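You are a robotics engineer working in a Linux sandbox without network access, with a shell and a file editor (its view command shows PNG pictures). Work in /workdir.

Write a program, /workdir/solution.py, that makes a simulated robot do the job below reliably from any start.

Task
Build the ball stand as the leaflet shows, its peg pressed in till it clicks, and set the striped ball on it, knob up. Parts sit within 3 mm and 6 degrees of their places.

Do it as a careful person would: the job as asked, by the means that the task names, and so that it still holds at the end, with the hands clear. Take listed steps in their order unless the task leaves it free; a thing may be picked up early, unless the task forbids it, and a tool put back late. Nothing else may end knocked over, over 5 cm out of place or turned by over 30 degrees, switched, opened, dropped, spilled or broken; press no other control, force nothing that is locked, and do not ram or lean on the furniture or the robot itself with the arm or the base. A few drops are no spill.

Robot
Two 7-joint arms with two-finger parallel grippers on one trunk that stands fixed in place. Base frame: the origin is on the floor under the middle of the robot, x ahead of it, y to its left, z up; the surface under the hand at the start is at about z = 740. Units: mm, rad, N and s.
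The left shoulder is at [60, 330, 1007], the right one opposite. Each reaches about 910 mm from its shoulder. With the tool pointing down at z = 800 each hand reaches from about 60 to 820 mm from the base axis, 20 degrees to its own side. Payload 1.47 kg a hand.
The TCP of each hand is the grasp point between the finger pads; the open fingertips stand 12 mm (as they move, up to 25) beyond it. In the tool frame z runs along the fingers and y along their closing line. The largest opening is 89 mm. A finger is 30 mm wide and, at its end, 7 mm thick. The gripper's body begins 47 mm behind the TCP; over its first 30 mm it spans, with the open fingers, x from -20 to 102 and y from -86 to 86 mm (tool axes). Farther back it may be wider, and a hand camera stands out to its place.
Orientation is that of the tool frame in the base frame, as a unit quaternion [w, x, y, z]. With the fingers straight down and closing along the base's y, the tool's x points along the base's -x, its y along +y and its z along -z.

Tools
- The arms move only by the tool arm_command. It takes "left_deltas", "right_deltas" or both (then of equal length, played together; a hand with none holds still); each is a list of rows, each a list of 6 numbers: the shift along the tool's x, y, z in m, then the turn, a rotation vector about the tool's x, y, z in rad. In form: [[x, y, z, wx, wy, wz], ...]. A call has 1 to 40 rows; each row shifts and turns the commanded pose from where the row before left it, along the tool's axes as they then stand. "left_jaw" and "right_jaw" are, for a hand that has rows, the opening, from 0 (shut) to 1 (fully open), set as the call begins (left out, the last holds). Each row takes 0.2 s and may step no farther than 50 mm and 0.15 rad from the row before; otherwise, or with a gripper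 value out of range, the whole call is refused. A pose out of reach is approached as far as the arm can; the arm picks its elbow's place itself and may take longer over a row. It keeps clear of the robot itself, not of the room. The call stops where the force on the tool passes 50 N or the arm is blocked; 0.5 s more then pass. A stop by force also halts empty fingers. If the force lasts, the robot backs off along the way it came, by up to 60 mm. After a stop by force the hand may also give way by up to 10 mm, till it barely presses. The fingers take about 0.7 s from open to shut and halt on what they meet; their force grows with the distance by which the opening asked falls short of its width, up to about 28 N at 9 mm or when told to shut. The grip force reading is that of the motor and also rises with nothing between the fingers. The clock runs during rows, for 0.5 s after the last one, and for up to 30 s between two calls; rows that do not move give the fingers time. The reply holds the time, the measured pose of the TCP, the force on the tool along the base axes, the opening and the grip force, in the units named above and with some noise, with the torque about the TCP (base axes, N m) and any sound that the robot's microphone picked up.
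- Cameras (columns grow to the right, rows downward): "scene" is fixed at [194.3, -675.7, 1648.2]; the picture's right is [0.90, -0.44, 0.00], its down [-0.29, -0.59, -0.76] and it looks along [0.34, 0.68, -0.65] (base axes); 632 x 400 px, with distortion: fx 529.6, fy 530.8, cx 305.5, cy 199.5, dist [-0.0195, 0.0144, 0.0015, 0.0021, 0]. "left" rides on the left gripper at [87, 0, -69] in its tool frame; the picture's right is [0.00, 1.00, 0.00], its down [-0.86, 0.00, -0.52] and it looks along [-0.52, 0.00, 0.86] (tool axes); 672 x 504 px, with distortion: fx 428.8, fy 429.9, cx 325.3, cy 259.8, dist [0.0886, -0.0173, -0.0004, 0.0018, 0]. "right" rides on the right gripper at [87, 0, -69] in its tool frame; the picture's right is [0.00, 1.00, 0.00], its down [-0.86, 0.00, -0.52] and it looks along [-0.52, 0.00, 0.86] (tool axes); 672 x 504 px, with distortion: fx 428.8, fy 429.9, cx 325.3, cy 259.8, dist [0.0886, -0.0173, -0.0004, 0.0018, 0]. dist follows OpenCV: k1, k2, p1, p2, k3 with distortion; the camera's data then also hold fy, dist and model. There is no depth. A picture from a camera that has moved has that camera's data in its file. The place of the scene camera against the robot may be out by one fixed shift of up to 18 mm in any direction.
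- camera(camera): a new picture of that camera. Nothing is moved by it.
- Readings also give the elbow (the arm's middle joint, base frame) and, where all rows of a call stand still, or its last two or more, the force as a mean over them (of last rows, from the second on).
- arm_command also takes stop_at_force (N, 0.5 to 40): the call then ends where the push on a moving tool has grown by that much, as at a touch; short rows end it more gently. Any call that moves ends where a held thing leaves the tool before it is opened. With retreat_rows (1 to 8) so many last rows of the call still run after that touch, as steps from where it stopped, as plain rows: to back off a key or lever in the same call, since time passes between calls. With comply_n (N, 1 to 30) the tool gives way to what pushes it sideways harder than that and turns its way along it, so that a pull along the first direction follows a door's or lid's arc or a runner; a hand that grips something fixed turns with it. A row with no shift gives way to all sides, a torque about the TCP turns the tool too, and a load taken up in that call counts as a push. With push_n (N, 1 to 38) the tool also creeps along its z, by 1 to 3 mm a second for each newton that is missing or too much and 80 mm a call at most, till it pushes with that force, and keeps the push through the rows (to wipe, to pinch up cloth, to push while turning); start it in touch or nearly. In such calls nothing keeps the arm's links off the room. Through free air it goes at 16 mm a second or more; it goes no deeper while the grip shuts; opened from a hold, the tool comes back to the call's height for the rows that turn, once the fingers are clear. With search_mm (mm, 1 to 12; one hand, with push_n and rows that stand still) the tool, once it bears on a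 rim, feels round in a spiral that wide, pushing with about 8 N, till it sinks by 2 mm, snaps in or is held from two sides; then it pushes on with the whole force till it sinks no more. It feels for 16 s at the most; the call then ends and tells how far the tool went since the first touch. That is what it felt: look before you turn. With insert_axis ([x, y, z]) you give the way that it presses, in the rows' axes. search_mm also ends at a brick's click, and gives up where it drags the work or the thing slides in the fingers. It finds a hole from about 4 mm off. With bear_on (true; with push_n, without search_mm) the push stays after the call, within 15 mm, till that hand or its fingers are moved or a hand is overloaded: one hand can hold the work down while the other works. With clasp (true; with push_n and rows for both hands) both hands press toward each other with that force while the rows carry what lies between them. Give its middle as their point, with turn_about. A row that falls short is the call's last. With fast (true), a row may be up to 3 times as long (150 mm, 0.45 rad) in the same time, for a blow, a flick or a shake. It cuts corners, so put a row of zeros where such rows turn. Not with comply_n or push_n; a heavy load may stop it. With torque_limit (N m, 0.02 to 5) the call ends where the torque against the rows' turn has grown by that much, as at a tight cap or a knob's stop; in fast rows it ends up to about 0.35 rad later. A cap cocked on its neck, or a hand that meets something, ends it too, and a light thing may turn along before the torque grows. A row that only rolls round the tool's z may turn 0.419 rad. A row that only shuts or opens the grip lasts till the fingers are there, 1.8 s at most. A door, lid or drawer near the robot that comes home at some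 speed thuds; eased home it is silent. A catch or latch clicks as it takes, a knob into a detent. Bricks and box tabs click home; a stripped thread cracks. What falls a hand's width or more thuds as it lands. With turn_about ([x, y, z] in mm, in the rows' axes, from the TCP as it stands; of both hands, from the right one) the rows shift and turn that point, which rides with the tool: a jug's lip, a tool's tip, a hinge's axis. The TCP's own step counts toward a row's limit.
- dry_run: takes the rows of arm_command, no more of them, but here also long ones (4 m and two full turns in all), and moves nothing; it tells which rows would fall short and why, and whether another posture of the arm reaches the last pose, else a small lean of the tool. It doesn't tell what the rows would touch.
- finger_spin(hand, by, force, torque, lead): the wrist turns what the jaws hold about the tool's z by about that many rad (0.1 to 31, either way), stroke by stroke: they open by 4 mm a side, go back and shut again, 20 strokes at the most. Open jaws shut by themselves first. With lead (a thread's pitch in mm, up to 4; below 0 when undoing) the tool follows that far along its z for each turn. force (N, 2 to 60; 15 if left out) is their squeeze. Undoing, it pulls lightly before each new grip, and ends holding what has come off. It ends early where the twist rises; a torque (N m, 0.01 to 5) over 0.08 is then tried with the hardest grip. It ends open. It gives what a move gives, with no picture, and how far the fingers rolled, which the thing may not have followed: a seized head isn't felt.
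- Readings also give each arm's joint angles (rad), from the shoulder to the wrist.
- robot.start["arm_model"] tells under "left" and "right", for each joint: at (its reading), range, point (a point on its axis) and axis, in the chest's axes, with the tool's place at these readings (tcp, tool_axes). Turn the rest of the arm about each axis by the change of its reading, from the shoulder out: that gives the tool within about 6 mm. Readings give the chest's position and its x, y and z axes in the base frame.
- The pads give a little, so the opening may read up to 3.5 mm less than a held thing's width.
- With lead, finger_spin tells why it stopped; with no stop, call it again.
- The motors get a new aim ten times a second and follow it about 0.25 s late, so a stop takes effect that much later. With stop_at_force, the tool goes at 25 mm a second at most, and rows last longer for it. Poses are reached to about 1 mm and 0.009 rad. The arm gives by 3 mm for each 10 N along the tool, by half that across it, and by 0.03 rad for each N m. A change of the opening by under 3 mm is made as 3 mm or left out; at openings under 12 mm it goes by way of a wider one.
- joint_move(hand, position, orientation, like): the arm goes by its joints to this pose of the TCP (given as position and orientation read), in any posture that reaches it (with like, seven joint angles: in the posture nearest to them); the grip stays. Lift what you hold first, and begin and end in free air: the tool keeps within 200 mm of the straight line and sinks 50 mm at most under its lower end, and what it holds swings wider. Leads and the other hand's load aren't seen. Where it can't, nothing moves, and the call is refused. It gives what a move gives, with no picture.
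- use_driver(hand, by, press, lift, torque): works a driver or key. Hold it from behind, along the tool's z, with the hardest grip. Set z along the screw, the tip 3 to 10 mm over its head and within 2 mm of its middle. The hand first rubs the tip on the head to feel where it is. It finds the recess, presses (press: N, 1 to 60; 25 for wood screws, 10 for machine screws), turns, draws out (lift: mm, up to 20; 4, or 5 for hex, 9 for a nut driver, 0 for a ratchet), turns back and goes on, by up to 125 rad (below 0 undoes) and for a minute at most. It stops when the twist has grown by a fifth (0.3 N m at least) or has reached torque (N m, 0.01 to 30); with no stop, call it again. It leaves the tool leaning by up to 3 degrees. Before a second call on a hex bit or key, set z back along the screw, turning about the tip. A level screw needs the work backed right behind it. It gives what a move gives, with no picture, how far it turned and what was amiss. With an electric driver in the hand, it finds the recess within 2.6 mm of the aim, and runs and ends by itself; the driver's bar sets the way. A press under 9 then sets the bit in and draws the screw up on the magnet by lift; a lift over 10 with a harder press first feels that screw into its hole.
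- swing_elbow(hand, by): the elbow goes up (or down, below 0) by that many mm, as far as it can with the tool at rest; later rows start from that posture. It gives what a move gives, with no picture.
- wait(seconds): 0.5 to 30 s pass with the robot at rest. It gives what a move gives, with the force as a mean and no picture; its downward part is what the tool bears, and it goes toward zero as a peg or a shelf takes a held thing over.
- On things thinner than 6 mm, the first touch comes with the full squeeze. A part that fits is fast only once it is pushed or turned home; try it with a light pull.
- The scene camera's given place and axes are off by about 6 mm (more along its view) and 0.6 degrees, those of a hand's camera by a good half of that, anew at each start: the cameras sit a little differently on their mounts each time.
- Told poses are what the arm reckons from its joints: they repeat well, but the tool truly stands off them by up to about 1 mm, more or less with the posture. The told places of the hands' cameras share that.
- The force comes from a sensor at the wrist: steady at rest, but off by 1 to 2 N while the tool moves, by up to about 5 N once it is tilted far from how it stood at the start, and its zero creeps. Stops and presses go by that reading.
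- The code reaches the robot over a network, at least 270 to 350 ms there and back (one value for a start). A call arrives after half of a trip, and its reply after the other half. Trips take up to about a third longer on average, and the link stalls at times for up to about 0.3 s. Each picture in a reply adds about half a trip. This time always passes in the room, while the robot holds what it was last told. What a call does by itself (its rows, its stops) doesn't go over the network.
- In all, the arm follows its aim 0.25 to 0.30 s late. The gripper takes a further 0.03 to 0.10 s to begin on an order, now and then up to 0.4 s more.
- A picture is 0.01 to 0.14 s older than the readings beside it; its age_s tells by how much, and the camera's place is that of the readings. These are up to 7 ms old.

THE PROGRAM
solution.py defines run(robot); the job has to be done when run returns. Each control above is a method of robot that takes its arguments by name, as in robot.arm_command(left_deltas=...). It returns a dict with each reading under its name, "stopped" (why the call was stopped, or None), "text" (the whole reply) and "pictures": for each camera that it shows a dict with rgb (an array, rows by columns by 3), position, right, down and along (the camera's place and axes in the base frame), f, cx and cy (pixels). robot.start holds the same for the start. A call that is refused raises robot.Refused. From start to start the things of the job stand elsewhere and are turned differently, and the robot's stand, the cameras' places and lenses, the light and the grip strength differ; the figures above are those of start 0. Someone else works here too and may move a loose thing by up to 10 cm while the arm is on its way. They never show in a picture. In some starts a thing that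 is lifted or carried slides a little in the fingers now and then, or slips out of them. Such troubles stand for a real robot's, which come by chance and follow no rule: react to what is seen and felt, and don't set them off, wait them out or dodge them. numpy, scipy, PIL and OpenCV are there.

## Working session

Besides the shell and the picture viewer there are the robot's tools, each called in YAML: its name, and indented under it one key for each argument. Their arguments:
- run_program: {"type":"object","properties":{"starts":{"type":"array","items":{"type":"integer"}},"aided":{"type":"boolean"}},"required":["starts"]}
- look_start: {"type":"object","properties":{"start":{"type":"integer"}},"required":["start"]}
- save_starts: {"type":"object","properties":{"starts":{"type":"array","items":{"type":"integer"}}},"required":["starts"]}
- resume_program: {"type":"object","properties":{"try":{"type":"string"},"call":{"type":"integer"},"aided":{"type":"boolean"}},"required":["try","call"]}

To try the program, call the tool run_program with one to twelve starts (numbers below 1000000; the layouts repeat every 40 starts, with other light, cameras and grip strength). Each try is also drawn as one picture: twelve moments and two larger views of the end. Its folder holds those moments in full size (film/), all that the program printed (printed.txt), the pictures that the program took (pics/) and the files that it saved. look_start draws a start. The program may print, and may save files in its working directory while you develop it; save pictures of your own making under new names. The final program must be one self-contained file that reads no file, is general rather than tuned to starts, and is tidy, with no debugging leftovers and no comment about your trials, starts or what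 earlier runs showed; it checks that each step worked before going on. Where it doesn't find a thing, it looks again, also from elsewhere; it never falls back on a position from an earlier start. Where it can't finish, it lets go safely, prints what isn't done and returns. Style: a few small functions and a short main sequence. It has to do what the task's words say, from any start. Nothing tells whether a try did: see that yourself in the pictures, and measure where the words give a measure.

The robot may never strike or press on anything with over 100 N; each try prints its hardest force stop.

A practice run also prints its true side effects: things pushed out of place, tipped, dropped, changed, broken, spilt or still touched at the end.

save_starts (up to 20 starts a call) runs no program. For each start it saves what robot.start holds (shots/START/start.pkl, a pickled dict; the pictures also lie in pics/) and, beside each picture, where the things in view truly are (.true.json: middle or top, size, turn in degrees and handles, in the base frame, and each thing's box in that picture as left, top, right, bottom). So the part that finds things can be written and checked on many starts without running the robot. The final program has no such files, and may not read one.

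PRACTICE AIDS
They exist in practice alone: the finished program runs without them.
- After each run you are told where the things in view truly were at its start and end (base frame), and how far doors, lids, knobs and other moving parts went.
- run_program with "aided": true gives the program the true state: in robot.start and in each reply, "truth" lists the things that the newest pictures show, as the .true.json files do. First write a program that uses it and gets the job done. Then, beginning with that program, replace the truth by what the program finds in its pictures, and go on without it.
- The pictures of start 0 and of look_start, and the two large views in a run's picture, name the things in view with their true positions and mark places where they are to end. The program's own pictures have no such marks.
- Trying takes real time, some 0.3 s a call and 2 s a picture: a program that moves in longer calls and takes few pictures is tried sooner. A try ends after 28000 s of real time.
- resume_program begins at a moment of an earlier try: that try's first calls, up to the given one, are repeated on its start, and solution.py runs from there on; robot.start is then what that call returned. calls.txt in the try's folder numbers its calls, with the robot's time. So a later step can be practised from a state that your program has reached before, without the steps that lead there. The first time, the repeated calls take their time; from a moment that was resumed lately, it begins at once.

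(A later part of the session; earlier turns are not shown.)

View /workdir/v/m.png

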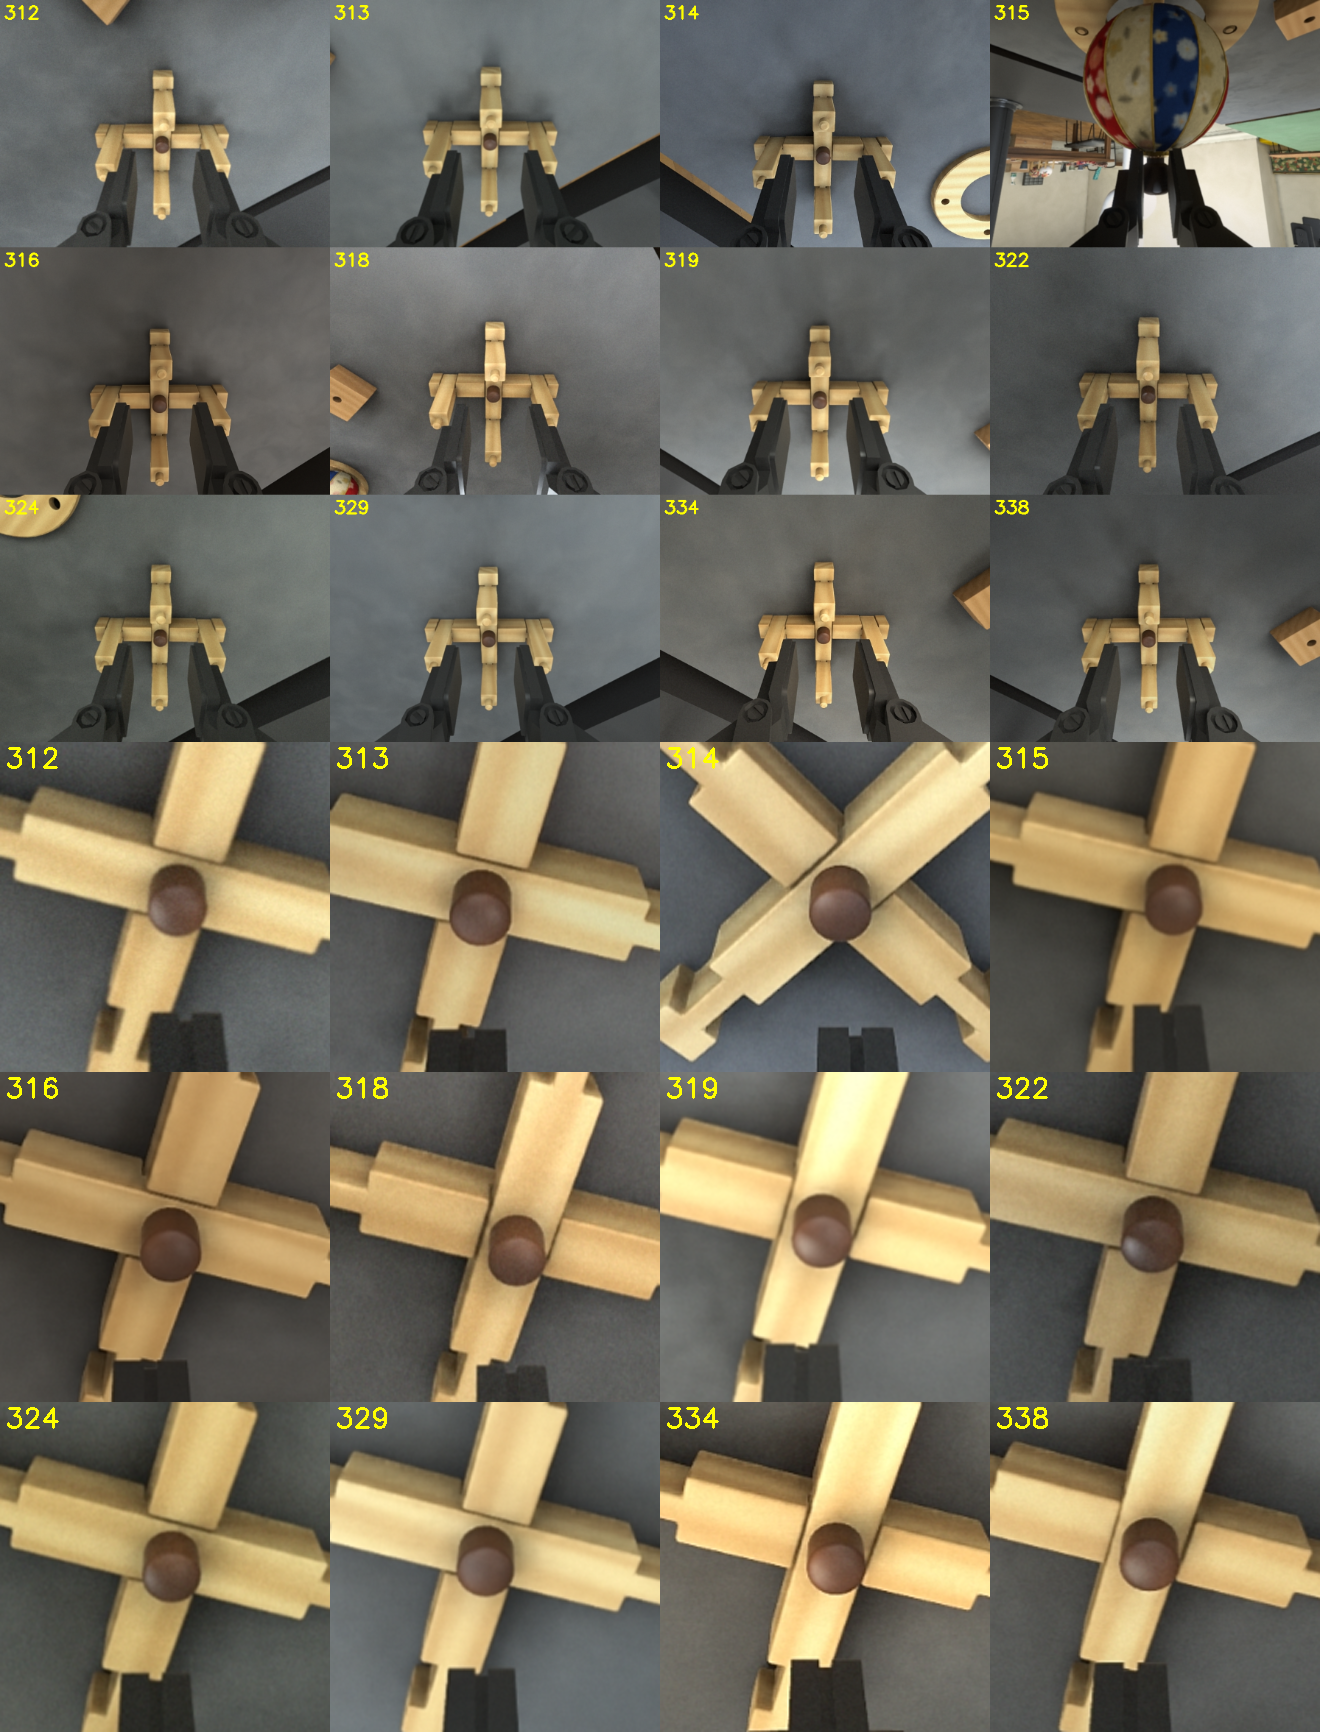

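View /workdir/v/m3.png

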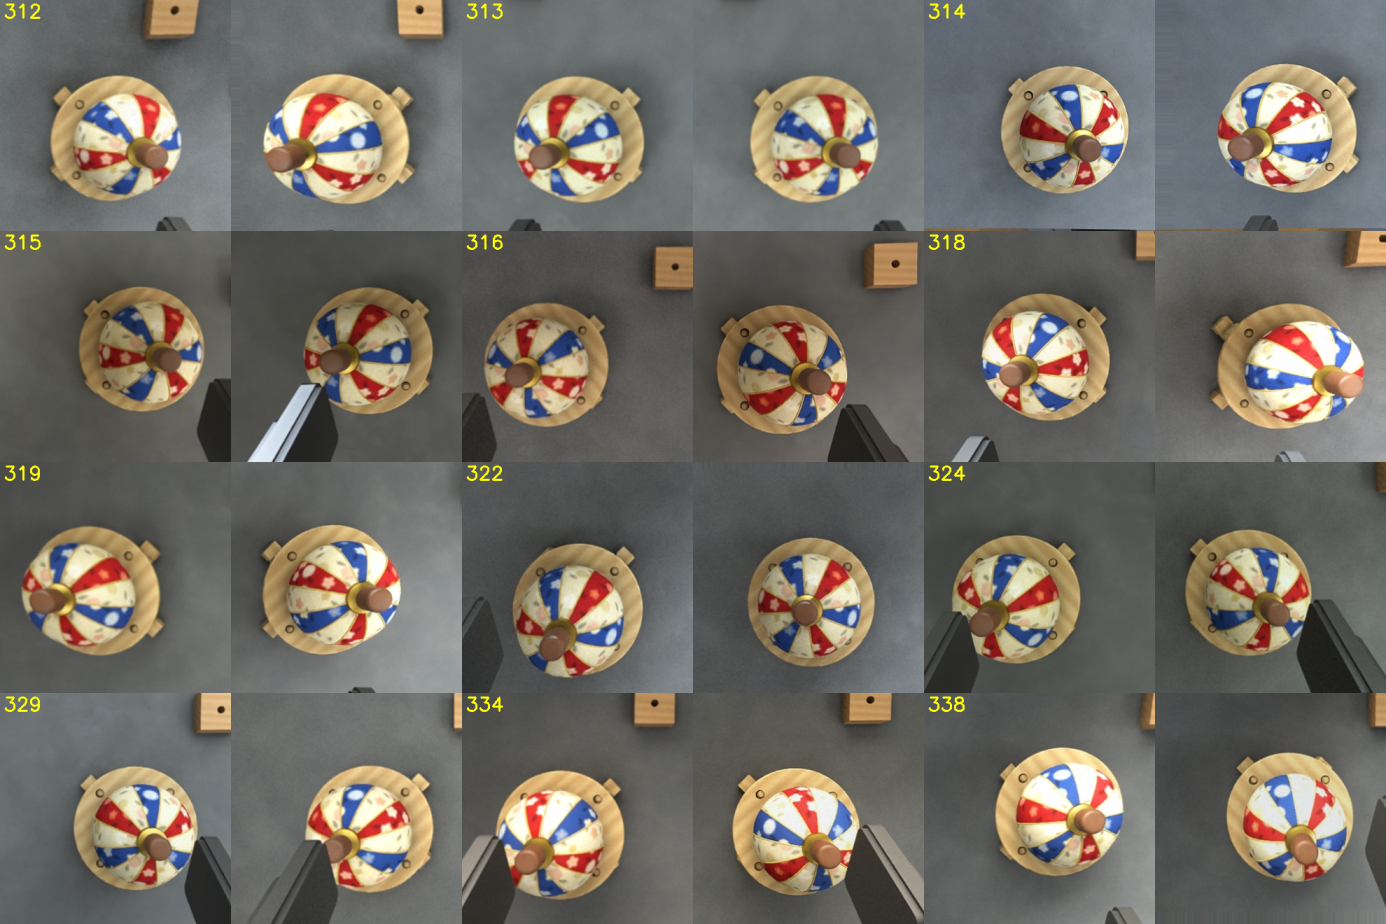

